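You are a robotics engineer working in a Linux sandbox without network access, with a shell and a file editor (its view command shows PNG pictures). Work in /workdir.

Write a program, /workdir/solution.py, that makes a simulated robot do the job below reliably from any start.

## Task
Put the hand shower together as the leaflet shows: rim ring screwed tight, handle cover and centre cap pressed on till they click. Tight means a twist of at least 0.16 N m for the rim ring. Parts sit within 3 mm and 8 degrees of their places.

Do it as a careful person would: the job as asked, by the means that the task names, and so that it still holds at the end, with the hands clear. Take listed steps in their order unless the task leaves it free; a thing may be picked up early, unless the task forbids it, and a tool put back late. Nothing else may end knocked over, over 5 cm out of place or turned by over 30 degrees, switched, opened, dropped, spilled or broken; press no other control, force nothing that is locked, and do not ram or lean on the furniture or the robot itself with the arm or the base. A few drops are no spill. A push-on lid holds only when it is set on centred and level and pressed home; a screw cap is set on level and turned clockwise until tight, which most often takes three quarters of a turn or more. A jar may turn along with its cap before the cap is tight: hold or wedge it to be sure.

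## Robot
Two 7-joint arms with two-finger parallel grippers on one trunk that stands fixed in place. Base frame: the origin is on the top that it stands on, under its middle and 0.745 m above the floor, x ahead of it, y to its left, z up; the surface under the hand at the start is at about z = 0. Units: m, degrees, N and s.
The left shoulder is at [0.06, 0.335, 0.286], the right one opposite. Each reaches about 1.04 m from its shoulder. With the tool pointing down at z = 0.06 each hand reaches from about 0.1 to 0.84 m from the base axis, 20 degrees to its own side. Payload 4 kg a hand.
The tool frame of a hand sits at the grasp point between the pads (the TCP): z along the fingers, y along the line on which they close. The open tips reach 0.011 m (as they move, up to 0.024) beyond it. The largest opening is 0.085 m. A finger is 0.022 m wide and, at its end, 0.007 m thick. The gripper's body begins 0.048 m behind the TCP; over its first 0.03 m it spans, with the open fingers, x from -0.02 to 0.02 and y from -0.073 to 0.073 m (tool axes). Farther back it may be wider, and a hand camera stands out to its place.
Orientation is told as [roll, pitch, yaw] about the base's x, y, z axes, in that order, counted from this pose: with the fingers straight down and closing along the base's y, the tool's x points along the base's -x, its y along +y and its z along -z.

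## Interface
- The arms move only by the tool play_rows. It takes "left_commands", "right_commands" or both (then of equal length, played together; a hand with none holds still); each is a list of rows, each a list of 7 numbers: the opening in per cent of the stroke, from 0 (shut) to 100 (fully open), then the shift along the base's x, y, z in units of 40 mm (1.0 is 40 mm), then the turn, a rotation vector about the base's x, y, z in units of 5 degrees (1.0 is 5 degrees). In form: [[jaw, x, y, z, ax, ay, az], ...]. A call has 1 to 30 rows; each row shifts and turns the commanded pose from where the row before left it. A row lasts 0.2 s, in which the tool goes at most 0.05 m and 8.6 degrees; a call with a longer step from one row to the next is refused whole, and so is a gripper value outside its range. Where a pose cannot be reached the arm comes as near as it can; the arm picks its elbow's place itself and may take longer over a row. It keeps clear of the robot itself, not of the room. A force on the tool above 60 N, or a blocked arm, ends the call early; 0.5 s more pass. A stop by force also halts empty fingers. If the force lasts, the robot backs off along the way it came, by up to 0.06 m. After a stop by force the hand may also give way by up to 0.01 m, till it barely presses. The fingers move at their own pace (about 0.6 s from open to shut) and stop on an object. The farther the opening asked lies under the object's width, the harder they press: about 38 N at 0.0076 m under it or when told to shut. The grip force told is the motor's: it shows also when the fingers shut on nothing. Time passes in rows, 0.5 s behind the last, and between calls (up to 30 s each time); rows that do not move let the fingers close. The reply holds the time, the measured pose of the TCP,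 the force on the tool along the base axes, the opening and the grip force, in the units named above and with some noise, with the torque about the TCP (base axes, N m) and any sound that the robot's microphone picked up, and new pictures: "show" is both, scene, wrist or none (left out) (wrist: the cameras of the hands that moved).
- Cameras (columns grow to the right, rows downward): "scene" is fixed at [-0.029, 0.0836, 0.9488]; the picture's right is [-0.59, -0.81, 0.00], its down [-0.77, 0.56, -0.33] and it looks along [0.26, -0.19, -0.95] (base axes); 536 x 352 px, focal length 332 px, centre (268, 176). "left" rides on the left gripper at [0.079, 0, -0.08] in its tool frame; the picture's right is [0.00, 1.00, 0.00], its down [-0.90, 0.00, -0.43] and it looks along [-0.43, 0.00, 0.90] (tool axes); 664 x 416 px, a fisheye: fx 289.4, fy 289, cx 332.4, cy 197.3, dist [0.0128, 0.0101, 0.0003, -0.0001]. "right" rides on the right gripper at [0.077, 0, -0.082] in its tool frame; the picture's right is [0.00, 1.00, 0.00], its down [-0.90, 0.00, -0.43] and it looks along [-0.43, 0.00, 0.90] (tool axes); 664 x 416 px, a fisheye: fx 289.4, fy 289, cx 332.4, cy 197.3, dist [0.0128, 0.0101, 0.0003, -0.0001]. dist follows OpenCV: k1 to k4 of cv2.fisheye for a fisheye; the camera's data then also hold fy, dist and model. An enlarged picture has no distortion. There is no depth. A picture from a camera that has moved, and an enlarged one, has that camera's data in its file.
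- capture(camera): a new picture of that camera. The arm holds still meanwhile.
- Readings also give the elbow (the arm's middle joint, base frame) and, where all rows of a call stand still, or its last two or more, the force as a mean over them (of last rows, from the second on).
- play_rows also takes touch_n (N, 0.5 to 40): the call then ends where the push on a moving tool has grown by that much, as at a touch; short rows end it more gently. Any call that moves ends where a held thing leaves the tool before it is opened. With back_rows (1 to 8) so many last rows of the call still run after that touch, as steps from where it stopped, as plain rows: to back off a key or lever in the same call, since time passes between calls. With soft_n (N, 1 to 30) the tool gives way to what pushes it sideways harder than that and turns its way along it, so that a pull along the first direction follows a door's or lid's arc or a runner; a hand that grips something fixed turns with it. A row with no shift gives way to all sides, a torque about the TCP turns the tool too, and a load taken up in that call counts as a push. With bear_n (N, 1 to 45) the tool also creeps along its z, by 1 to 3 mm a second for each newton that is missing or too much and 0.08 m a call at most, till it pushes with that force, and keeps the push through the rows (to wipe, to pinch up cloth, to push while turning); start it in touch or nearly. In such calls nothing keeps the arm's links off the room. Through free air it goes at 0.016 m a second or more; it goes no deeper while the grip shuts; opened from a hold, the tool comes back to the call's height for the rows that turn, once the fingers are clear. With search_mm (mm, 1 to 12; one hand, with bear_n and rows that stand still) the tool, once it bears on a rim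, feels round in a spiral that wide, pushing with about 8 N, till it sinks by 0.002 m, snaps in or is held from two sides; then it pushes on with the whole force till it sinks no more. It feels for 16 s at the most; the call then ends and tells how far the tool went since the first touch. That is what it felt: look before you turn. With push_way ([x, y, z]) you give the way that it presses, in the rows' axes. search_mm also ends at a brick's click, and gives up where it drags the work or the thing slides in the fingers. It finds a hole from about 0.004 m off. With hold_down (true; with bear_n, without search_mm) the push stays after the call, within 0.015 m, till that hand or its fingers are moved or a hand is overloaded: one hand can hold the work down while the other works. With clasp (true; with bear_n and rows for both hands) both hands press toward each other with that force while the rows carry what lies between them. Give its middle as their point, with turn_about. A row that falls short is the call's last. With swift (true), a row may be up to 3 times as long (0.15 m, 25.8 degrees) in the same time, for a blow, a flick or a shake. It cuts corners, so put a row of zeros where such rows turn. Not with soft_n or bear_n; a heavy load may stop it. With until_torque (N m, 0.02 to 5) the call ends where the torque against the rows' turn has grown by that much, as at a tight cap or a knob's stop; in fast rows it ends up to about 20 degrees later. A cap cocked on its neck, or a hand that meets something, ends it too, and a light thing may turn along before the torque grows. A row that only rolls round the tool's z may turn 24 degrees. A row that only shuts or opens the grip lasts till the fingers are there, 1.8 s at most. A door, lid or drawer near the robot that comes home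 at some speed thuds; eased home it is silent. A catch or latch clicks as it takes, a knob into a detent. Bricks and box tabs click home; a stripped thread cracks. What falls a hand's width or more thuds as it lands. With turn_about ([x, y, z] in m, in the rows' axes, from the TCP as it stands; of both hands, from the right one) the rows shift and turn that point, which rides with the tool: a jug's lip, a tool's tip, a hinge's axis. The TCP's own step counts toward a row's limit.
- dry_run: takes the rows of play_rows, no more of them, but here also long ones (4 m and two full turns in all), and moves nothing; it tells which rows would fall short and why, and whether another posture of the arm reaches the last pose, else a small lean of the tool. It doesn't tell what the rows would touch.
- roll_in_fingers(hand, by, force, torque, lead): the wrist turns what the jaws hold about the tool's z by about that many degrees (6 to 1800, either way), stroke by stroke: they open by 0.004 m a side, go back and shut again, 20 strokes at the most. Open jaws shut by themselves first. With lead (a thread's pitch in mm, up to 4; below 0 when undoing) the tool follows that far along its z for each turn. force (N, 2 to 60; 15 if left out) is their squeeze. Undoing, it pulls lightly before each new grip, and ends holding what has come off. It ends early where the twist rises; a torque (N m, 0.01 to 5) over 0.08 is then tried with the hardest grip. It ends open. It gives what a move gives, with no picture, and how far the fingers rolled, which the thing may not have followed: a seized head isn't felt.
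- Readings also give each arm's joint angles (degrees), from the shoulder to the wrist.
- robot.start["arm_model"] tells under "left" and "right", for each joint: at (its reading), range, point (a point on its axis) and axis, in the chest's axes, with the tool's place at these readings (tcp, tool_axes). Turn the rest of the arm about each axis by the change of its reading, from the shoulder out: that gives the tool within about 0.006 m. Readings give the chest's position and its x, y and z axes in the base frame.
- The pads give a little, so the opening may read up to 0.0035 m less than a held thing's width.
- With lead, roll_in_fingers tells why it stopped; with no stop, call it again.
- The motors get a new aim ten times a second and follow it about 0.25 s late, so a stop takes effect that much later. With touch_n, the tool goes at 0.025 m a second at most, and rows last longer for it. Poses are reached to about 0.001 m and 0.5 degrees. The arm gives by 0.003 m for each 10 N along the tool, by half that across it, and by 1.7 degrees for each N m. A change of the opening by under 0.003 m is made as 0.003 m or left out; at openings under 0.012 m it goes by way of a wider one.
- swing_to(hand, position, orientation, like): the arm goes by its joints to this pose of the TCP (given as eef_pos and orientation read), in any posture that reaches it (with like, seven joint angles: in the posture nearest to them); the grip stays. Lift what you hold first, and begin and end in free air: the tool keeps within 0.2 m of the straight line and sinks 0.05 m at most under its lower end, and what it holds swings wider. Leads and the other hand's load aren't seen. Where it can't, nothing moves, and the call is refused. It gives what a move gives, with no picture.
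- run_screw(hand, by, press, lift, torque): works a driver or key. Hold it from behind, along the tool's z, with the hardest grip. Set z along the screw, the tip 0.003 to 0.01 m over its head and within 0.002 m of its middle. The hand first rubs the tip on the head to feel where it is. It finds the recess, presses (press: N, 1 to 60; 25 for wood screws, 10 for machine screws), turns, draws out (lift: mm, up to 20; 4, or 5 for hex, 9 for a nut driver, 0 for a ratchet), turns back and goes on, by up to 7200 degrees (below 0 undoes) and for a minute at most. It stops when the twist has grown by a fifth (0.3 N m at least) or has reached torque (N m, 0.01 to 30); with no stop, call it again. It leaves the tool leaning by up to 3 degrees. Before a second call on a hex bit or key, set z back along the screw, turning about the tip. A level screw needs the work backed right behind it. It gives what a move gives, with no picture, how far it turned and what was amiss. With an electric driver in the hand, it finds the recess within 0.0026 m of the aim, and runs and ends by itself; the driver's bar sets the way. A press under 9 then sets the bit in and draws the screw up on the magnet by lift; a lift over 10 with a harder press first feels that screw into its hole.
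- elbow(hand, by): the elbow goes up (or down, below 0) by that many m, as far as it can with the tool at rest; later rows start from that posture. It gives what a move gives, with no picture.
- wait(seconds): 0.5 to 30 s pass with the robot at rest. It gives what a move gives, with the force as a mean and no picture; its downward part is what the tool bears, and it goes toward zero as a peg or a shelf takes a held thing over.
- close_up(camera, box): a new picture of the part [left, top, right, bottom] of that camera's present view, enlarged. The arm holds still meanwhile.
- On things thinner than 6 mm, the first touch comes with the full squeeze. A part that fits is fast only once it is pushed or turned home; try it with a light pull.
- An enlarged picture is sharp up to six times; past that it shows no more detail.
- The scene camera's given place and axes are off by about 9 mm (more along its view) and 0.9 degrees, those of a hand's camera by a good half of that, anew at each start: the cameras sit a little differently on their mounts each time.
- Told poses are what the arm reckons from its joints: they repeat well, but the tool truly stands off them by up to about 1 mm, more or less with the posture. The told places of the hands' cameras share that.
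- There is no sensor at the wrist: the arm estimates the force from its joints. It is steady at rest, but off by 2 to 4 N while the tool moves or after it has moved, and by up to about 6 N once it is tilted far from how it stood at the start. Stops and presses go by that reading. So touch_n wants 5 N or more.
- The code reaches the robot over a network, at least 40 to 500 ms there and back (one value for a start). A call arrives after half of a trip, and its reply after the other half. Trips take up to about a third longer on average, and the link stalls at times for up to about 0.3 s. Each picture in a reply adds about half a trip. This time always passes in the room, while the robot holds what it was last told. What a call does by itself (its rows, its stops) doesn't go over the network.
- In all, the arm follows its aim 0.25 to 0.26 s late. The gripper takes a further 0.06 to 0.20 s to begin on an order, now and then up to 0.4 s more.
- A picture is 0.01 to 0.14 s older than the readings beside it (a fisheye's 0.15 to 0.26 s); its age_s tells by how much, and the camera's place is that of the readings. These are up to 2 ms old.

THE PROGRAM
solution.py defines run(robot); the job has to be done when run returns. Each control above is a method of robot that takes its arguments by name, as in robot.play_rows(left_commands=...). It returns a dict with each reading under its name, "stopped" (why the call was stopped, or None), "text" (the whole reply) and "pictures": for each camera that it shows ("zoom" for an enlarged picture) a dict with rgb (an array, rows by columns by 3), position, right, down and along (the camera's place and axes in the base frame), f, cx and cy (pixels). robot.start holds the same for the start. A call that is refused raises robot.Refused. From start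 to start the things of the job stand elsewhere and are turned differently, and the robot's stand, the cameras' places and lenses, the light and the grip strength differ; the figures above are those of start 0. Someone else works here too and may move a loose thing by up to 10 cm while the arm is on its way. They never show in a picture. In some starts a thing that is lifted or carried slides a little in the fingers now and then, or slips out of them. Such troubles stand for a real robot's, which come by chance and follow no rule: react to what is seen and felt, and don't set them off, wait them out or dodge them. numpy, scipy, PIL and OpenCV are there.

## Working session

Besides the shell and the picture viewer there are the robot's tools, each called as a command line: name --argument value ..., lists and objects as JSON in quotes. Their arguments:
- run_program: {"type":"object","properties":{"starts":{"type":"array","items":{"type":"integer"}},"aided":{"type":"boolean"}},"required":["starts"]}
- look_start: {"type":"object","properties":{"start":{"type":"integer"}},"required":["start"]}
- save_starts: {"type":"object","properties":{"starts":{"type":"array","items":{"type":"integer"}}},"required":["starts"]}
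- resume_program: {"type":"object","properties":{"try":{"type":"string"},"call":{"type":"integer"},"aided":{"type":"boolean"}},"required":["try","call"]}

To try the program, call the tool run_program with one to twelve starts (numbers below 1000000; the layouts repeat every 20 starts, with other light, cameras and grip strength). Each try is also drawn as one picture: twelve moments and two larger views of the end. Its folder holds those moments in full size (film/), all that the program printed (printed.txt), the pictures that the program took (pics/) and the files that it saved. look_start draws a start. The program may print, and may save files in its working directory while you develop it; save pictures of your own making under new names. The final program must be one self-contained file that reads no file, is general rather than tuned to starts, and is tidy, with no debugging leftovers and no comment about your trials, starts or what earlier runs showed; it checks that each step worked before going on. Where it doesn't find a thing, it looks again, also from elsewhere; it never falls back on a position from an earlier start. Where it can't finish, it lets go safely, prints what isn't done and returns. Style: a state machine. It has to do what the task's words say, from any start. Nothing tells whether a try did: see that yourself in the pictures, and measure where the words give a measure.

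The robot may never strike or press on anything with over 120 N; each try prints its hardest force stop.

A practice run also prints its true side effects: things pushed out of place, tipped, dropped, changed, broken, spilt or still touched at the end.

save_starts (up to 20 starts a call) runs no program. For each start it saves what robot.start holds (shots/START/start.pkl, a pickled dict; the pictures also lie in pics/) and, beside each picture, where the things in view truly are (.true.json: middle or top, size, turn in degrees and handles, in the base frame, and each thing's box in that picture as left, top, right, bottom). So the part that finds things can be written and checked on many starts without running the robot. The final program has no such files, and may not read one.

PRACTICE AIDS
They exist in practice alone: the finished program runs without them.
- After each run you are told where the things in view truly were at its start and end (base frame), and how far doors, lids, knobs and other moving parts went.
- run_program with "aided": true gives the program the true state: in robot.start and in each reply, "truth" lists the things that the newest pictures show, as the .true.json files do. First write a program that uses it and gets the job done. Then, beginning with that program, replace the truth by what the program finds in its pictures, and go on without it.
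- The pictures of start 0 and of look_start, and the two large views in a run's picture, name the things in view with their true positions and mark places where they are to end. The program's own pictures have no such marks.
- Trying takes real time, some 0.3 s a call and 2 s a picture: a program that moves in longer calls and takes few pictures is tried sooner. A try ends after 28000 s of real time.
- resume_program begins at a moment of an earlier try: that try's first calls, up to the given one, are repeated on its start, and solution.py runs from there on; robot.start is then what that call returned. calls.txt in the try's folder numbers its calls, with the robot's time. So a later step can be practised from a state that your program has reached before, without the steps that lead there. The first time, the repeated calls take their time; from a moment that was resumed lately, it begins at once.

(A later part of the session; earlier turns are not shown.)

run_program --starts '[22,23,24,25,28,32,33,36]' --aided true

```text
start 22: the program ran to its end; ended at 112 s after 57 calls; force stops 0; side effects: none; picture: runs/026_start22/film.png
truly, at the start (base frame, m): bead cartridge middle [0.326, -0.339, 0.02], turned 37.0 degrees; swirl wheel middle [0.187, 0.099, 0.013], turned 145.0 degrees; spreader plate middle [0.163, -0.175, 0.016], turned 135.0 degrees; nozzle plate middle [0.251, -0.052, 0.018], turned 100.0 degrees; rim seal middle [0.141, -0.05, 0.022], turned -45.0 degrees; handle cover middle [0.426, -0.355, 0.019], turned 41.0 degrees; rim ring middle [0.344, -0.081, 0.019], turned 121.0 degrees; centre cap middle [0.476, -0.217, 0.018], turned 155.0 degrees; hand shower leaflet middle [0.522, -0.013, 0.133], turned -46.0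 degrees; shower body middle [0.341, -0.214, 0.033], turned -45.0 degrees; hand shower board middle [0.332, -0.177, 0.015], turned -45.0 degrees
truly, at the end (base frame, m): bead cartridge middle [0.326, -0.339, 0.02], turned 37.0 degrees; swirl wheel middle [0.187, 0.099, 0.013], turned 145.0 degrees; spreader plate middle [0.163, -0.175, 0.016], turned 135.0 degrees; nozzle plate middle [0.251, -0.052, 0.018], turned 100.0 degrees; rim seal middle [0.141, -0.05, 0.022], turned -45.0 degrees; handle cover middle [0.426, -0.355, 0.019], turned 41.0 degrees; rim ring middle [0.344, -0.081, 0.019], turned 121.0 degrees; centre cap middle [0.476, -0.217, 0.018], turned 155.0 degrees; hand shower board middle [0.332, -0.177, 0.015], turned -45.0 degrees; shower body middle [0.341, -0.214, 0.033], turned -45.0 degrees; hand shower leaflet middle [0.522, -0.013, 0.133], turned -46.0 degrees

start 23: the program ran to its end; ended at 103 s after 57 calls; force stops 0; side effects: none; picture: runs/026_start23/film.png
truly, at the start (base frame, m): bead cartridge middle [0.456, -0.432, 0.021], turned 20.0 degrees; swirl wheel middle [0.237, 0.114, 0.011], turned -48.0 degrees; spreader plate middle [0.286, -0.03, 0.016], turned -96.0 degrees; nozzle plate middle [0.206, -0.214, 0.018], turned 78.0 degrees; rim seal middle [0.141, -0.05, 0.022], turned -45.0 degrees; handle cover middle [0.352, -0.117, 0.019], turned 103.0 degrees; rim ring middle [0.48, -0.23, 0.019], turned -66.0 degrees; centre cap middle [0.52, -0.286, 0.018], turned -15.0 degrees; hand shower leaflet middle [0.52, -0.006, 0.133], turned -46.0 degrees; shower body middle [0.341, -0.214, 0.033], turned -45.0 degrees; hand shower board middle [0.332, -0.177, 0.015], turned -45.0 degrees
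truly, at the end (base frame, m): bead cartridge middle [0.456, -0.432, 0.021], turned 20.0 degrees; swirl wheel middle [0.237, 0.114, 0.011], turned -48.0 degrees; spreader plate middle [0.286, -0.03, 0.016], turned -96.0 degrees; nozzle plate middle [0.206, -0.214, 0.018], turned 78.0 degrees; rim seal middle [0.141, -0.05, 0.022], turned -45.0 degrees; handle cover middle [0.352, -0.117, 0.019], turned 103.0 degrees; rim ring middle [0.48, -0.23, 0.019], turned -66.0 degrees; centre cap middle [0.52, -0.286, 0.018], turned -15.0 degrees; shower body middle [0.341, -0.214, 0.033], turned -45.0 degrees; hand shower board middle [0.332, -0.177, 0.015], turned -45.0 degrees; blue pyjama top middle [0.759, -0.315, 0.039], its own corners (two of the hem, then the upper outer ends) [[0.743, -0.503, 0.002], [0.946, -0.299, 0.002], [0.824, -0.281, 0.047], [0.723, -0.375, 0.047]], the middle of its top edge [0.831, -0.385, 0.047], 43% lying open; folded pyjama top middle [0.768, -0.324, 0.01], turned -46.0 degrees; hand shower leaflet middle [0.52, -0.006, 0.133], turned -46.0 degrees

start 24: the program ran to its end; ended at 94 s after 57 calls; force stops 0; side effects: none; picture: runs/026_start24/film.png
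truly, at the start (base frame, m): bead cartridge middle [0.433, -0.344, 0.021], turned -52.0 degrees; swirl wheel middle [0.253, 0.153, 0.014], turned -97.0 degrees; spreader plate middle [0.27, -0.091, 0.016], turned 27.0 degrees; nozzle plate middle [0.299, 0.009, 0.018], turned -67.0 degrees; rim seal middle [0.177, -0.014, 0.022], turned -45.0 degrees; handle cover middle [0.57, -0.272, 0.019], turned 126.0 degrees; rim ring middle [0.33, -0.254, 0.019], turned 75.0 degrees; centre cap middle [0.395, -0.107, 0.018], turned 7.0 degrees; hand shower leaflet middle [0.55, 0.041, 0.133], turned -45.0 degrees; shower body middle [0.376, -0.178, 0.033], turned -45.0 degrees; hand shower board middle [0.368, -0.141, 0.015], turned -45.0 degrees; blue pyjama top middle [0.794, -0.28, 0.039], its own corners (two of the hem, then the upper outer ends) [[0.778, -0.468, 0.002], [0.981, -0.263, 0.002], [0.859, -0.246, 0.047], [0.758, -0.34, 0.047]], the middle of its top edge [0.866, -0.35, 0.047], 43% lying open
truly, at the end (base frame, m): bead cartridge middle [0.433, -0.344, 0.021], turned -52.0 degrees; swirl wheel middle [0.253, 0.153, 0.014], turned -97.0 degrees; spreader plate middle [0.27, -0.091, 0.016], turned 27.0 degrees; nozzle plate middle [0.299, 0.009, 0.018], turned -67.0 degrees; rim seal middle [0.177, -0.014, 0.022], turned -45.0 degrees; handle cover middle [0.57, -0.272, 0.019], turned 126.0 degrees; rim ring middle [0.33, -0.254, 0.019], turned 75.0 degrees; centre cap middle [0.395, -0.107, 0.018], turned 7.0 degrees; shower body middle [0.376, -0.178, 0.033], turned -45.0 degrees; hand shower board middle [0.368, -0.141, 0.015], turned -45.0 degrees; hand shower leaflet middle [0.55, 0.041, 0.133], turned -45.0 degrees

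start 25: the program ran to its end; ended at 109 s after 57 calls; force stops 0; side effects: none; picture: runs/026_start25/film.png
truly, at the start (base frame, m): bead cartridge middle [0.494, -0.391, 0.02], turned 137.0 degrees; swirl wheel middle [0.17, 0.074, 0.015], turned -132.0 degrees; spreader plate middle [0.244, -0.104, 0.016], turned 91.0 degrees; nozzle plate middle [0.363, -0.045, 0.018], turned -64.0 degrees; rim seal middle [0.177, -0.014, 0.022], turned -45.0 degrees; handle cover middle [0.528, -0.302, 0.019], turned -106.0 degrees; rim ring middle [0.385, -0.335, 0.019], turned 128.0 degrees; centre cap middle [0.503, -0.171, 0.018], turned -150.0 degrees; hand shower leaflet middle [0.53, 0.048, 0.133], turned -47.0 degrees; shower body middle [0.376, -0.178, 0.033], turned -45.0 degrees; hand shower board middle [0.368, -0.141, 0.015], turned -45.0 degrees
truly, at the end (base frame, m): bead cartridge middle [0.494, -0.391, 0.02], turned 137.0 degrees; swirl wheel middle [0.17, 0.074, 0.015], turned -132.0 degrees; spreader plate middle [0.244, -0.104, 0.016], turned 91.0 degrees; nozzle plate middle [0.363, -0.045, 0.018], turned -64.0 degrees; rim seal middle [0.177, -0.014, 0.022], turned -45.0 degrees; handle cover middle [0.528, -0.302, 0.019], turned -106.0 degrees; rim ring middle [0.385, -0.335, 0.019], turned 128.0 degrees; centre cap middle [0.503, -0.171, 0.018], turned -150.0 degrees; shower body middle [0.376, -0.178, 0.033], turned -45.0 degrees; hand shower board middle [0.368, -0.141, 0.015], turned -45.0 degrees; hand shower leaflet middle [0.53, 0.048, 0.133], turned -47.0 degrees; blue pyjama top middle [0.794, -0.28, 0.039], its own corners (two of the hem, then the upper outer ends) [[0.778, -0.468, 0.002], [0.981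, -0.263, 0.002], [0.859, -0.246, 0.047], [0.758, -0.34, 0.047]], the middle of its top edge [0.866, -0.35, 0.047], 43% lying open; folded pyjama top middle [0.804, -0.288, 0.01], turned -46.0 degrees

start 28: the program ran to its end; ended at 104 s after 57 calls; force stops 0; side effects: none; picture: runs/026_start28/film.png
truly, at the start (base frame, m): bead cartridge middle [0.345, -0.268, 0.02], turned -15.0 degrees; swirl wheel middle [0.269, 0.137, 0.015], turned 88.0 degrees; spreader plate middle [0.299, -0.028, 0.016], turned 110.0 degrees; nozzle plate middle [0.387, -0.064, 0.018], turned 154.0 degrees; rim seal middle [0.177, -0.014, 0.022], turned -45.0 degrees; handle cover middle [0.499, -0.146, 0.019], turned 28.0 degrees; rim ring middle [0.563, -0.248, 0.019], turned 148.0 degrees; centre cap middle [0.433, -0.337, 0.018], turned -10.0 degrees; hand shower leaflet middle [0.544, 0.035, 0.133], turned -45.0 degrees; shower body middle [0.376, -0.178, 0.033], turned -45.0 degrees; hand shower board middle [0.368, -0.141, 0.015], turned -45.0 degrees
truly, at the end (base frame, m): bead cartridge middle [0.345, -0.268, 0.02], turned -15.0 degrees; swirl wheel middle [0.269, 0.137, 0.015], turned 88.0 degrees; spreader plate middle [0.299, -0.028, 0.016], turned 110.0 degrees; nozzle plate middle [0.387, -0.064, 0.018], turned 154.0 degrees; rim seal middle [0.177, -0.014, 0.022], turned -45.0 degrees; handle cover middle [0.499, -0.146, 0.019], turned 28.0 degrees; rim ring middle [0.563, -0.248, 0.019], turned 148.0 degrees; centre cap middle [0.433, -0.337, 0.018], turned -10.0 degrees; shower body middle [0.376, -0.178, 0.033], turned -45.0 degrees; hand shower board middle [0.368, -0.141, 0.015], turned -45.0 degrees; blue pyjama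 top middle [0.794, -0.28, 0.039], its own corners (two of the hem, then the upper outer ends) [[0.778, -0.468, 0.002], [0.981, -0.263, 0.002], [0.859, -0.246, 0.047], [0.758, -0.34, 0.047]], the middle of its top edge [0.866, -0.35, 0.047], 43% lying open; hand shower leaflet middle [0.544, 0.035, 0.133], turned -45.0 degrees; folded pyjama top middle [0.804, -0.288, 0.01], turned -46.0 degrees

start 32: the program did not end by itself; ended at 80 s after 51 calls; force stops 0; side effects: none; picture: runs/026_start32/film.png
truly, at the start (base frame, m): bead cartridge middle [0.309, -0.328, 0.02], turned 25.0 degrees; swirl wheel middle [0.132, -0.163, 0.015], turned 152.0 degrees; spreader plate middle [0.254, -0.012, 0.016], turned -119.0 degrees; nozzle plate middle [0.351, -0.063, 0.018], turned 61.0 degrees; rim seal middle [0.215, 0.065, 0.022], turned -90.0 degrees; handle cover middle [0.152, -0.248, 0.019], turned 63.0 degrees; rim ring middle [0.329, -0.217, 0.019], turned -144.0 degrees; centre cap middle [0.293, -0.107, 0.018], turned -20.0 degrees; blue pyjama top middle [0.464, -0.56, 0.039], its own corners (two of the hem, then the upper outer ends) [[0.32, -0.681, 0.002], [0.608, -0.68, 0.002], [0.534, -0.581, 0.047], [0.396, -0.576, 0.047]], the middle of its top edge [0.465, -0.66, 0.047], 43% lying open; folded pyjama top middle [0.464, -0.572, 0.01], turned -91.0 degrees; hand shower leaflet middle [0.499, -0.175, 0.133], turned -90.0 degrees; hand shower board middle [0.26, -0.16, 0.015], turned -90.0 degrees; shower body middle [0.24, -0.192, 0.033], turned -90.0 degrees
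truly, at the end (base frame, m): bead cartridge middle [0.309, -0.328, 0.02], turned 25.0 degrees; swirl wheel middle [0.132, -0.163, 0.015], turned 152.0 degrees; spreader plate middle [0.254, -0.012, 0.016], turned -119.0 degrees; nozzle plate middle [0.351, -0.063, 0.018], turned 61.0 degrees; rim seal middle [0.215, 0.065, 0.022], turned -90.0 degrees; handle cover middle [0.152, -0.248, 0.019], turned 63.0 degrees; rim ring middle [0.329, -0.217, 0.019], turned -144.0 degrees; centre cap middle [0.293, -0.107, 0.018], turned -20.0 degrees; shower body middle [0.24, -0.192, 0.033], turned -90.0 degrees; hand shower board middle [0.26, -0.16, 0.015], turned -90.0 degrees; hand shower leaflet middle [0.499, -0.175, 0.133], turned -90.0 degrees; blue pyjama top middle [0.464, -0.56, 0.039], its own corners (two of the hem, then the upper outer ends) [[0.32, -0.681, 0.002], [0.608, -0.68, 0.002], [0.534, -0.581, 0.047], [0.396, -0.576, 0.047]], the middle of its top edge [0.465, -0.66, 0.047], 43% lying open; folded pyjama top middle [0.458, -0.567, 0.031], turned -89.0 degrees; folded pyjama top middle [0.464, -0.572, 0.01], turned -91.0 degrees
handle cover out of reach

start 33: the program ran to its end; ended at 96 s after 53 calls; force stops 0; side effects: none; picture: runs/026_start33/film.png
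truly, at the start (base frame, m): bead cartridge middle [0.35, -0.283, 0.021], turned -152.0 degrees; swirl wheel middle [0.358, 0.177, 0.016], turned -25.0 degrees; spreader plate middle [0.161, -0.07, 0.016], turned 163.0 degrees; nozzle plate middle [0.33, -0.089, 0.018], turned 159.0 degrees; rim seal middle [0.215, 0.165, 0.022], turned -90.0 degrees; handle cover middle [0.16, 0.062, 0.019], turned 35.0 degrees; rim ring middle [0.33, -0.165, 0.019], turned -90.0 degrees; centre cap middle [0.183, -0.292, 0.018], turned -73.0 degrees; blue pyjama top middle [0.464, -0.46, 0.039], its own corners (two of the hem, then the upper outer ends) [[0.32, -0.581, 0.002], [0.608, -0.58, 0.002], [0.534, -0.481, 0.047], [0.396, -0.476, 0.047]], the middle of its top edge [0.465, -0.56, 0.047], 43% lying open; folded pyjama top middle [0.464, -0.472, 0.01], turned -91.0 degrees; hand shower leaflet middle [0.51, -0.06, 0.133], turned -90.0 degrees; shower body middle [0.24, -0.092, 0.033], turned -90.0 degrees; hand shower board middle [0.26, -0.06, 0.015], turned -90.0 degrees
truly, at the end (base frame, m): bead cartridge middle [0.35, -0.283, 0.021], turned -152.0 degrees; swirl wheel middle [0.358, 0.177, 0.016], turned -25.0 degrees; spreader plate middle [0.161, -0.07, 0.016], turned 163.0 degrees; nozzle plate middle [0.33, -0.089, 0.018], turned 159.0 degrees; rim seal middle [0.215, 0.165, 0.022], turned -90.0 degrees; handle cover middle [0.16, 0.062, 0.019], turned 35.0 degrees; rim ring middle [0.33, -0.165, 0.019], turned -90.0 degrees; centre cap middle [0.183, -0.292, 0.018], turned -73.0 degrees; shower body middle [0.24, -0.092, 0.033], turned -90.0 degrees; hand shower board middle [0.26, -0.06, 0.015], turned -90.0 degrees; hand shower leaflet middle [0.51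, -0.06, 0.133], turned -90.0 degrees; blue pyjama top middle [0.464, -0.46, 0.039], its own corners (two of the hem, then the upper outer ends) [[0.32, -0.581, 0.002], [0.608, -0.58, 0.002], [0.534, -0.481, 0.047], [0.396, -0.476, 0.047]], the middle of its top edge [0.465, -0.56, 0.047], 43% lying open; folded pyjama top middle [0.458, -0.467, 0.031], turned -89.0 degrees; folded pyjama top middle [0.464, -0.472, 0.01], turned -91.0 degrees

start 36: the program ran to its end; ended at 101 s after 53 calls; force stops 0; side effects: none; picture: runs/026_start36/film.png
truly, at the start (base frame, m): bead cartridge middle [0.325, -0.275, 0.021], turned -90.0 degrees; swirl wheel middle [0.334, 0.219, 0.016], turned -116.0 degrees; spreader plate middle [0.152, -0.153, 0.016], turned -41.0 degrees; nozzle plate middle [0.143, 0.081, 0.018], turned 133.0 degrees; rim seal middle [0.215, 0.165, 0.022], turned -90.0 degrees; handle cover middle [0.198, -0.333, 0.019], turned -68.0 degrees; rim ring middle [0.336, -0.146, 0.019], turned 47.0 degrees; centre cap middle [0.348, -0.056, 0.018], turned 61.0 degrees; blue pyjama top middle [0.464, -0.46, 0.039], its own corners (two of the hem, then the upper outer ends) [[0.32, -0.581, 0.002], [0.608, -0.58, 0.002], [0.534, -0.481, 0.047], [0.396, -0.476, 0.047]], the middle of its top edge [0.465, -0.56, 0.047], 43% lying open; hand shower leaflet middle [0.505, -0.075, 0.133], turned -91.0 degrees; shower body middle [0.24, -0.092, 0.033], turned -90.0 degrees; hand shower board middle [0.26, -0.06, 0.015], turned -90.0 degrees
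truly, at the end (base frame, m): bead cartridge middle [0.325, -0.275, 0.021], turned -90.0 degrees; swirl wheel middle [0.334, 0.219, 0.016], turned -116.0 degrees; spreader plate middle [0.152, -0.153, 0.016], turned -41.0 degrees; nozzle plate middle [0.143, 0.081, 0.018], turned 133.0 degrees; rim seal middle [0.215, 0.165, 0.022], turned -90.0 degrees; handle cover middle [0.198, -0.333, 0.019], turned -68.0 degrees; rim ring middle [0.336, -0.146, 0.019], turned 47.0 degrees; centre cap middle [0.348, -0.056, 0.018], turned 61.0 degrees; shower body middle [0.24, -0.092, 0.033], turned -90.0 degrees; hand shower board middle [0.26, -0.06, 0.015], turned -90.0 degrees; hand shower leaflet middle [0.505, -0.075, 0.133], turned -91.0 degrees; blue pyjama top middle [0.464, -0.46, 0.039], its own corners (two of the hem, then the upper outer ends) [[0.32, -0.581, 0.002], [0.608, -0.58, 0.002], [0.534, -0.481, 0.047], [0.396, -0.476, 0.047]], the middle of its top edge [0.465, -0.56, 0.047], 43% lying open; folded pyjama top middle [0.458, -0.467, 0.031], turned -89.0 degrees; folded pyjama top middle [0.464, -0.472, 0.01], turned -91.0 degrees
```

```bash
cd /workdir; ls -l --time-style=full-iso runs/026_start*/{solution.py,log.json} | awk '{print $7,$9}' | cut -c1-8,19- | tr '\n' ' '
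```

```text
09:21:24 runs/026_start22/log.json 09:16:04 runs/026_start22/solution.py 09:21:05 runs/026_start23/log.json 09:16:04 runs/026_start23/solution.py 09:20:12 runs/026_start24/log.json 09:14:50 runs/026_start24/solution.py 09:20:48 runs/026_start25/log.json 09:14:52 runs/026_start25/solution.py 09:20:34 runs/026_start28/log.json 09:14:51 runs/026_start28/solution.py 09:16:01 runs/026_start32/solution.py 09:20:56 runs/026_start33/log.json 09:16:01 runs/026_start33/solution.py 09:20:28 runs/026_start36/log.json 09:14:52 runs/026_start36/solution.py 
```

```bash
cd /workdir && ls && cat src/10_core.py src/20_picture.py
```

```text
dev.py
lib0.py
m1.py
mont.py
pics
runs
shots
solution.py
src
start0
tab.py
v
x1.npy
"""Assembles the hand shower on its board, in the order of the leaflet.

Lengths are in metres and angles in degrees. A hand's "heading" is the way in which its camera
sticks out; the fingers close across it. The board's frame has u along the shower's handle and
v toward the leaflet.
"""
import re
from dataclasses import dataclass, field

import cv2
import numpy as np
from scipy.ndimage import map_coordinates
from scipy.optimize import least_squares
from scipy.spatial.transform import Rotation

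MM = 0.001


def wrap(angle):
    return (angle + 180.0) % 360.0 - 180.0


def way(angle):
    return np.array([np.cos(np.radians(angle)), np.sin(np.radians(angle))])


def bearing(vector):
    return float(np.degrees(np.arctan2(vector[1], vector[0])))


def at(xy, z):
    return np.array([xy[0], xy[1], z], float)


def about_z(angle):
    return Rotation.from_euler('z', angle, degrees=True)


# ---------------------------------------------------------------- the hands

STROKE = 0.0853
REACH = (0.255, 0.70)
ROLL_LIMIT = 120.0
HIGH_Z = 0.36
TRAVEL_Z = 0.11


def tip_length(gap):
    """How far the fingertips reach beyond the TCP at this opening."""
    return np.sqrt(0.0571 ** 2 - (gap / 2 - 0.0049) ** 2) - 0.0322


class Hand:
    """One arm with the tool pointing down, and the camera that rides on it."""

    def __init__(self, robot, side):
        self.robot, self.side = robot, side
        self.sign = 1.0 if side == 'left' else -1.0
        self.shoulder = np.array([0.06, 0.335 * self.sign])
        self.jaw = 100.0
        self.mount = np.zeros(6)
        self.calibrated = False
        self.parked = False
        self.read(robot.start)
        self.resync()
        first = Picture(robot.start['pictures'][side])
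        self.lens = first
        self.lens_place = self.turn.inv().apply(first.place - self.place)
        self.lens_axes = self.turn.inv().as_matrix() @ first.axes

    def read(self, reply):
        self.text = reply['text']
        self.place = np.array(reply[self.side + '_eef_pos'], float)
        self.turn = Rotation.from_euler('xyz', reply[self.side + '_orientation'], degrees=True)
        self.force = np.array(reply[self.side + '_contact_force'], float)
        self.gap = reply[self.side + '_finger_gap']
        self.squeeze = reply[self.side + '_finger_force']

    def resync(self):
        self.aim, self.aim_turn = self.place.copy(), self.turn

    @property
    def heading(self):
        return bearing(self.turn.apply([-1.0, 0.0, 0.0]))

    def span(self, xy):
        return float(np.linalg.norm(np.asarray(xy)[:2] - self.shoulder))

    def reaches(self, xy):
        return REACH[0] <= self.span(xy) <= REACH[1]

    def azimuth(self, xy):
        return bearing(np.asarray(xy)[:2] - self.shoulder)

    def roll(self, xy, heading):
        """The wrist's turn from its middle, where the camera points away from the shoulder."""
        return wrap(heading - self.azimuth(xy))

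    def play(self, poses, rest=0, **options):
        """Runs through (place, turn) poses, one a row. Returns why it ended early, or None."""
        poses = list(poses) + [poses[-1]] * rest
        for first in range(0, len(poses), 30):
            start, rows = self.aim.copy(), []
            for place, turn in poses[first:first + 30]:
                spin = (turn * self.aim_turn.inv()).as_rotvec(degrees=True)
                rows.append([float(x) for x in (self.jaw, *((place - self.aim) / 0.04), *(spin / 5.0))])
                self.aim, self.aim_turn = np.array(place, float), turn
            reply = self.robot.play_rows(**{self.side + '_commands': rows}, **options)
            self.read(reply)
            line = self.aim - start
            if "lies on the row's line" in self.text and np.linalg.norm(line) > 0:
                line /= np.linalg.norm(line)
                self.aim = start + line * ((self.place - start) @ line)
                return reply['stopped']
            if reply['stopped'] or 'out of reach' in self.text:
                self.resync()
                return reply['stopped'] or 'out of reach'
        return None

    def move(self, xy=None, z=None, heading=None, gap=None, step=0.04, rest=0, **options):
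        """A straight move; the wrist turns the way that keeps it off its limit."""
        goal = at(self.aim if xy is None else xy, self.aim[2] if z is None else z)
        if gap is not None:
            self.jaw = float(np.clip(100.0 * gap / STROKE, 0.0, 100.0))
        now = bearing(self.aim_turn.apply([-1.0, 0.0, 0.0]))
        sweep = 0.0
        if heading is not None:
            sweep = (wrap(self.azimuth(goal) - self.azimuth(self.aim))
                     + self.roll(goal, heading) - self.roll(self.aim, now))
        count = int(max(1, np.ceil(np.linalg.norm(goal - self.aim) / step), np.ceil(abs(sweep) / 8.0)))
        shares = np.arange(1, count + 1) / count
        poses = [(self.aim + (goal - self.aim) * s, about_z(now + sweep * s + 180.0)) for s in shares]
        return self.play(poses, rest, **options)

    def grip(self, gap):
        return self.move(gap=gap, rest=2)

    def swing(self, xy, heading):
        """Goes by the joints to a high pose, with the elbow up and in the arm's own plane."""
        span, rise, upper, fore = self.span(xy), HIGH_Z + 0.0235, 0.4208, 0.3143
        far = np.hypot(span, rise)
        elbow = np.degrees(np.arccos(np.clip((far ** 2 - upper ** 2 - fore ** 2) / (2 * upper * fore), -1, 1)))
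        lean = np.degrees(np.arctan2(span, rise)
                          - np.arccos(np.clip((far ** 2 + upper ** 2 - fore ** 2) / (2 * upper * far), -1, 1)))
        like = (-self.sign * self.azimuth(xy), lean, 0.0, elbow, 0.0, 180.0 - lean - elbow,
                -self.sign * self.roll(xy, heading))
        self.read(self.robot.swing_to(hand=self.side, position=[float(x) for x in at(xy, HIGH_Z)],
                                      orientation=[0.0, 0.0, float(wrap(heading + 180.0))],
                                      like=[float(q) for q in like]))
        self.aim, self.aim_turn = at(xy, HIGH_Z), about_z(heading + 180.0)
        if np.linalg.norm(self.place - self.aim) > 4 * MM:
            self.resync()

    def park(self):
        if not self.parked:
            self.move(z=max(HIGH_Z, self.aim[2]))
            outward = 50.0 * self.sign
            self.swing(self.shoulder + 0.32 * way(outward), outward)
            self.parked = True

    def view(self, centre, radius):
        """An enlarged picture of a ball in the room, or of the whole view without a centre."""
        if centre is None:
            return Picture(self.robot.capture(camera=self.side)['pictures'][self.side], self.mount)
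        lens = self.lens.posed(self.place + self.turn.apply(self.lens_place), self.turn.as_matrix() @ self.lens_axes)
        lens = lens.corrected(self.mount)
        middle = lens.project(centre)[0]
        half = max(lens.f * np.arctan(radius / np.linalg.norm(centre - lens.place)), 20.0)
        size = np.array(lens.rgb.shape[1::-1])
        low = np.clip(middle - half, 0, size - 40)
        high = np.clip(middle + half, low + 40, size)
        reply = self.robot.close_up(camera=self.side, box=[int(x) for x in (*low, *high)])
        return Picture(reply['pictures']['zoom'], self.mount, lens.told_axes)


# ---------------------------------------------------------------- pictures

class Picture:
    """A picture with its camera. `mount` corrects the told place and axes of a hand's camera."""

    def __init__(self, data, mount=None, mount_axes=None):
        self.rgb = np.asarray(data['rgb'])
        self.f, self.fy = data['f'], data.get('fy') or data['f']
        self.cx, self.cy = data['cx'], data['cy']
        self.dist = data['dist'] if data.get('model') == 'fisheye' else None
        self.told_place = np.array(data['position'], float)
        self.told_axes = np.array([data['right'], data['down'], data['along']], float).T
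        self.mount_axes = self.told_axes if mount_axes is None else mount_axes
        self.layers = {}
        self.correct(np.zeros(6) if mount is None else mount)

    def correct(self, mount):
        self.place = self.told_place + self.mount_axes @ mount[:3]
        self.axes = Rotation.from_rotvec(self.mount_axes @ mount[3:]).as_matrix() @ self.told_axes

    def corrected(self, mount):
        other = object.__new__(Picture)
        other.__dict__.update(self.__dict__)
        other.correct(mount)
        return other

    def posed(self, place, axes):
        other = self.corrected(np.zeros(6))
        other.told_place = other.place = place
        other.told_axes = other.mount_axes = other.axes = axes
        return other

    def project(self, points):
        x, y, z = ((np.atleast_2d(points) - self.place) @ self.axes).T
        if self.dist is None:
            scale = 1.0 / np.maximum(z, 1e-6)
        else:
            radius = np.hypot(x, y) + 1e-12
            angle = np.arctan2(radius, z)
            scale = angle * (1 + sum(k * angle ** (2 * i + 2) for i, k in enumerate(self.dist))) / radius
        return np.stack([self.cx + self.f * x * scale, self.cy + self.fy * y * scale], axis=1)
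```

```bash
cd /workdir && cat src/collect.py && ls runs runs/026_start32 && tail -20 runs/026_start32/calls.txt | cut -c1-200 && cat runs/026_start32/printed.txt | head -20
```

```text
def run(robot):
    import json
    log=[]
    def note(tag,pic,hand,**kw):
        i=len(log); cv2.imwrite(f'd{i:02d}.png',pic.rgb[...,::-1])
        log.append(dict(tag=tag,side=hand.side,f=pic.f,fy=pic.fy,cx=pic.cx,cy=pic.cy,dist=None if pic.dist is None else list(pic.dist),place=pic.told_place.tolist(),axes=pic.told_axes.tolist(),mount_axes=pic.mount_axes.tolist(),tcp=hand.place.tolist(),turn=hand.turn.as_quat().tolist(),gap=hand.gap,**kw))
    T={t['name']:t for t in robot.start['truth']}
    L,R=Hand(robot,'left'),Hand(robot,'right')
    for h in (L,R): h.move(z=max(HIGH_Z,h.aim[2]))
    R.park(); L.swing(np.array([.30,-.05]),20)
    r=robot.capture(camera='left'); T.update({t['name']:t for t in r['truth']})
    note('lookout',Picture(r['pictures']['left']),L)
    b=T['hand shower board']; B=np.array(b['centre'][:2]); a=b['yaw']; u,v=way(a),way(a+90)
    L.move(B-.03*v,.30,a+90)
    r=robot.capture(camera='left'); T.update({t['name']:t for t in r['truth']})
    note('over',Picture(r['pictures']['left']),L)
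    for k in (-1,1): note("survey",L.view(at(B+k*.15*u,.015),.165),L)
    cup=np.array(T['shower body']['centre'][:2])-.067*u
    cur=L
    def use(h,xy):
        nonlocal cur
        if h is not cur:
            cur.park(); h.swing(cup,h.azimuth(cup)); h.parked=False; cur=h
    def calib(h):
        use(h,cup); az=h.azimuth(cup)
        for roll,back,z in ((0,.06,.20),(0,.0,.09),(-85,0,.09),(85,0,.09),(85,.06,.10)):
            h.move(cup-back*way(az+roll),z,az+roll,gap=.085); note('cup',h.view(at(cup,.04),.048),h)
        hd=min((a+90,a-90),key=lambda x:abs(h.roll(cup,x)))
        mid=cup+.097*u
        if h.reaches(mid-.06*way(hd)):
            h.move(mid-.06*way(hd),.11,hd); note('handle',h.view(at(mid,.025),.07),h)
        hd=min((a,a-180),key=lambda x:abs(h.roll(mid,x)))
        if h.reaches(mid-.04*way(hd)):
            h.move(mid-.04*way(hd),.11,hd); note('handle',h.view(at(mid,.025),.07),h)
    names=['bead cartridge','handle cover','swirl wheel','spreader plate','nozzle plate','rim seal','rim ring','centre cap']
    calib(L); left=[]
    for h in (L,R):
        if h is R: calib(R)
        for n in (names if h is L else left):
            P=np.array(T[n]['centre'])
            if not h.reaches(P) or (h is L and R.reaches(P) and n in('swirl wheel','rim ring','handle cover')): left.append(n); continue
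            hd=h.azimuth(P)+np.random.default_rng(len(log)).uniform(-50,50)
            if n in names[:2]: hd=min((T[n]['yaw'],T[n]['yaw']+180),key=lambda x:abs(h.roll(P,x)))
            s=h.move(P[:2],.11,hd)
            if s: print(n,s)
            note(n,h.view(P,.065),h)
    json.dump(dict(log=log,truth=T),open('log.json','w'))
runs:
002_start1
003_start16
004_start1
005_start1
006_start1
007_start1
008_start1
009_start1
010_start1
011_start1
012_start1
013_start2
013_start3
013_start4
013_start5
014_start1
015_start1
016_start1
017_start1
018_start1
019_start1
020_start1
021_start1
022_start1
023_start1
024_start1
025_start20
025_start21
026_start22
026_start23
026_start24
026_start25
026_start28
026_start32
026_start33
026_start36

runs/026_start32:
calls.txt
d00.png
d01.png
d02.png
d03.png
d04.png
d05.png
d06.png
d07.png
d08.png
d09.png
d10.png
d11.png
d12.png
d13.png
d14.png
d15.png
d16.png
d17.png
d18.png
d19.png
d20.png
d21.png
d22.png
film
film.png
pics
printed.txt
solution.py
32 48.2 s close_up
33 49.8 s play_rows
34 49.9 s close_up
35 51.5 s play_rows
36 51.5 s close_up
37 53.6 s play_rows
38 58.9 s swing_to
39 63.7 s swing_to
40 65.4 s play_rows
41 65.4 s close_up
42 67.0 s play_rows
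43 67.0 s close_up
44 69.8 s play_rows
45 69.9 s close_up
46 75.0 s play_rows
47 75.0 s close_up
48 76.2 s play_rows
49 76.2 s close_up
50 80.2 s play_rows
51 80.2 s close_up
handle cover out of reach
```

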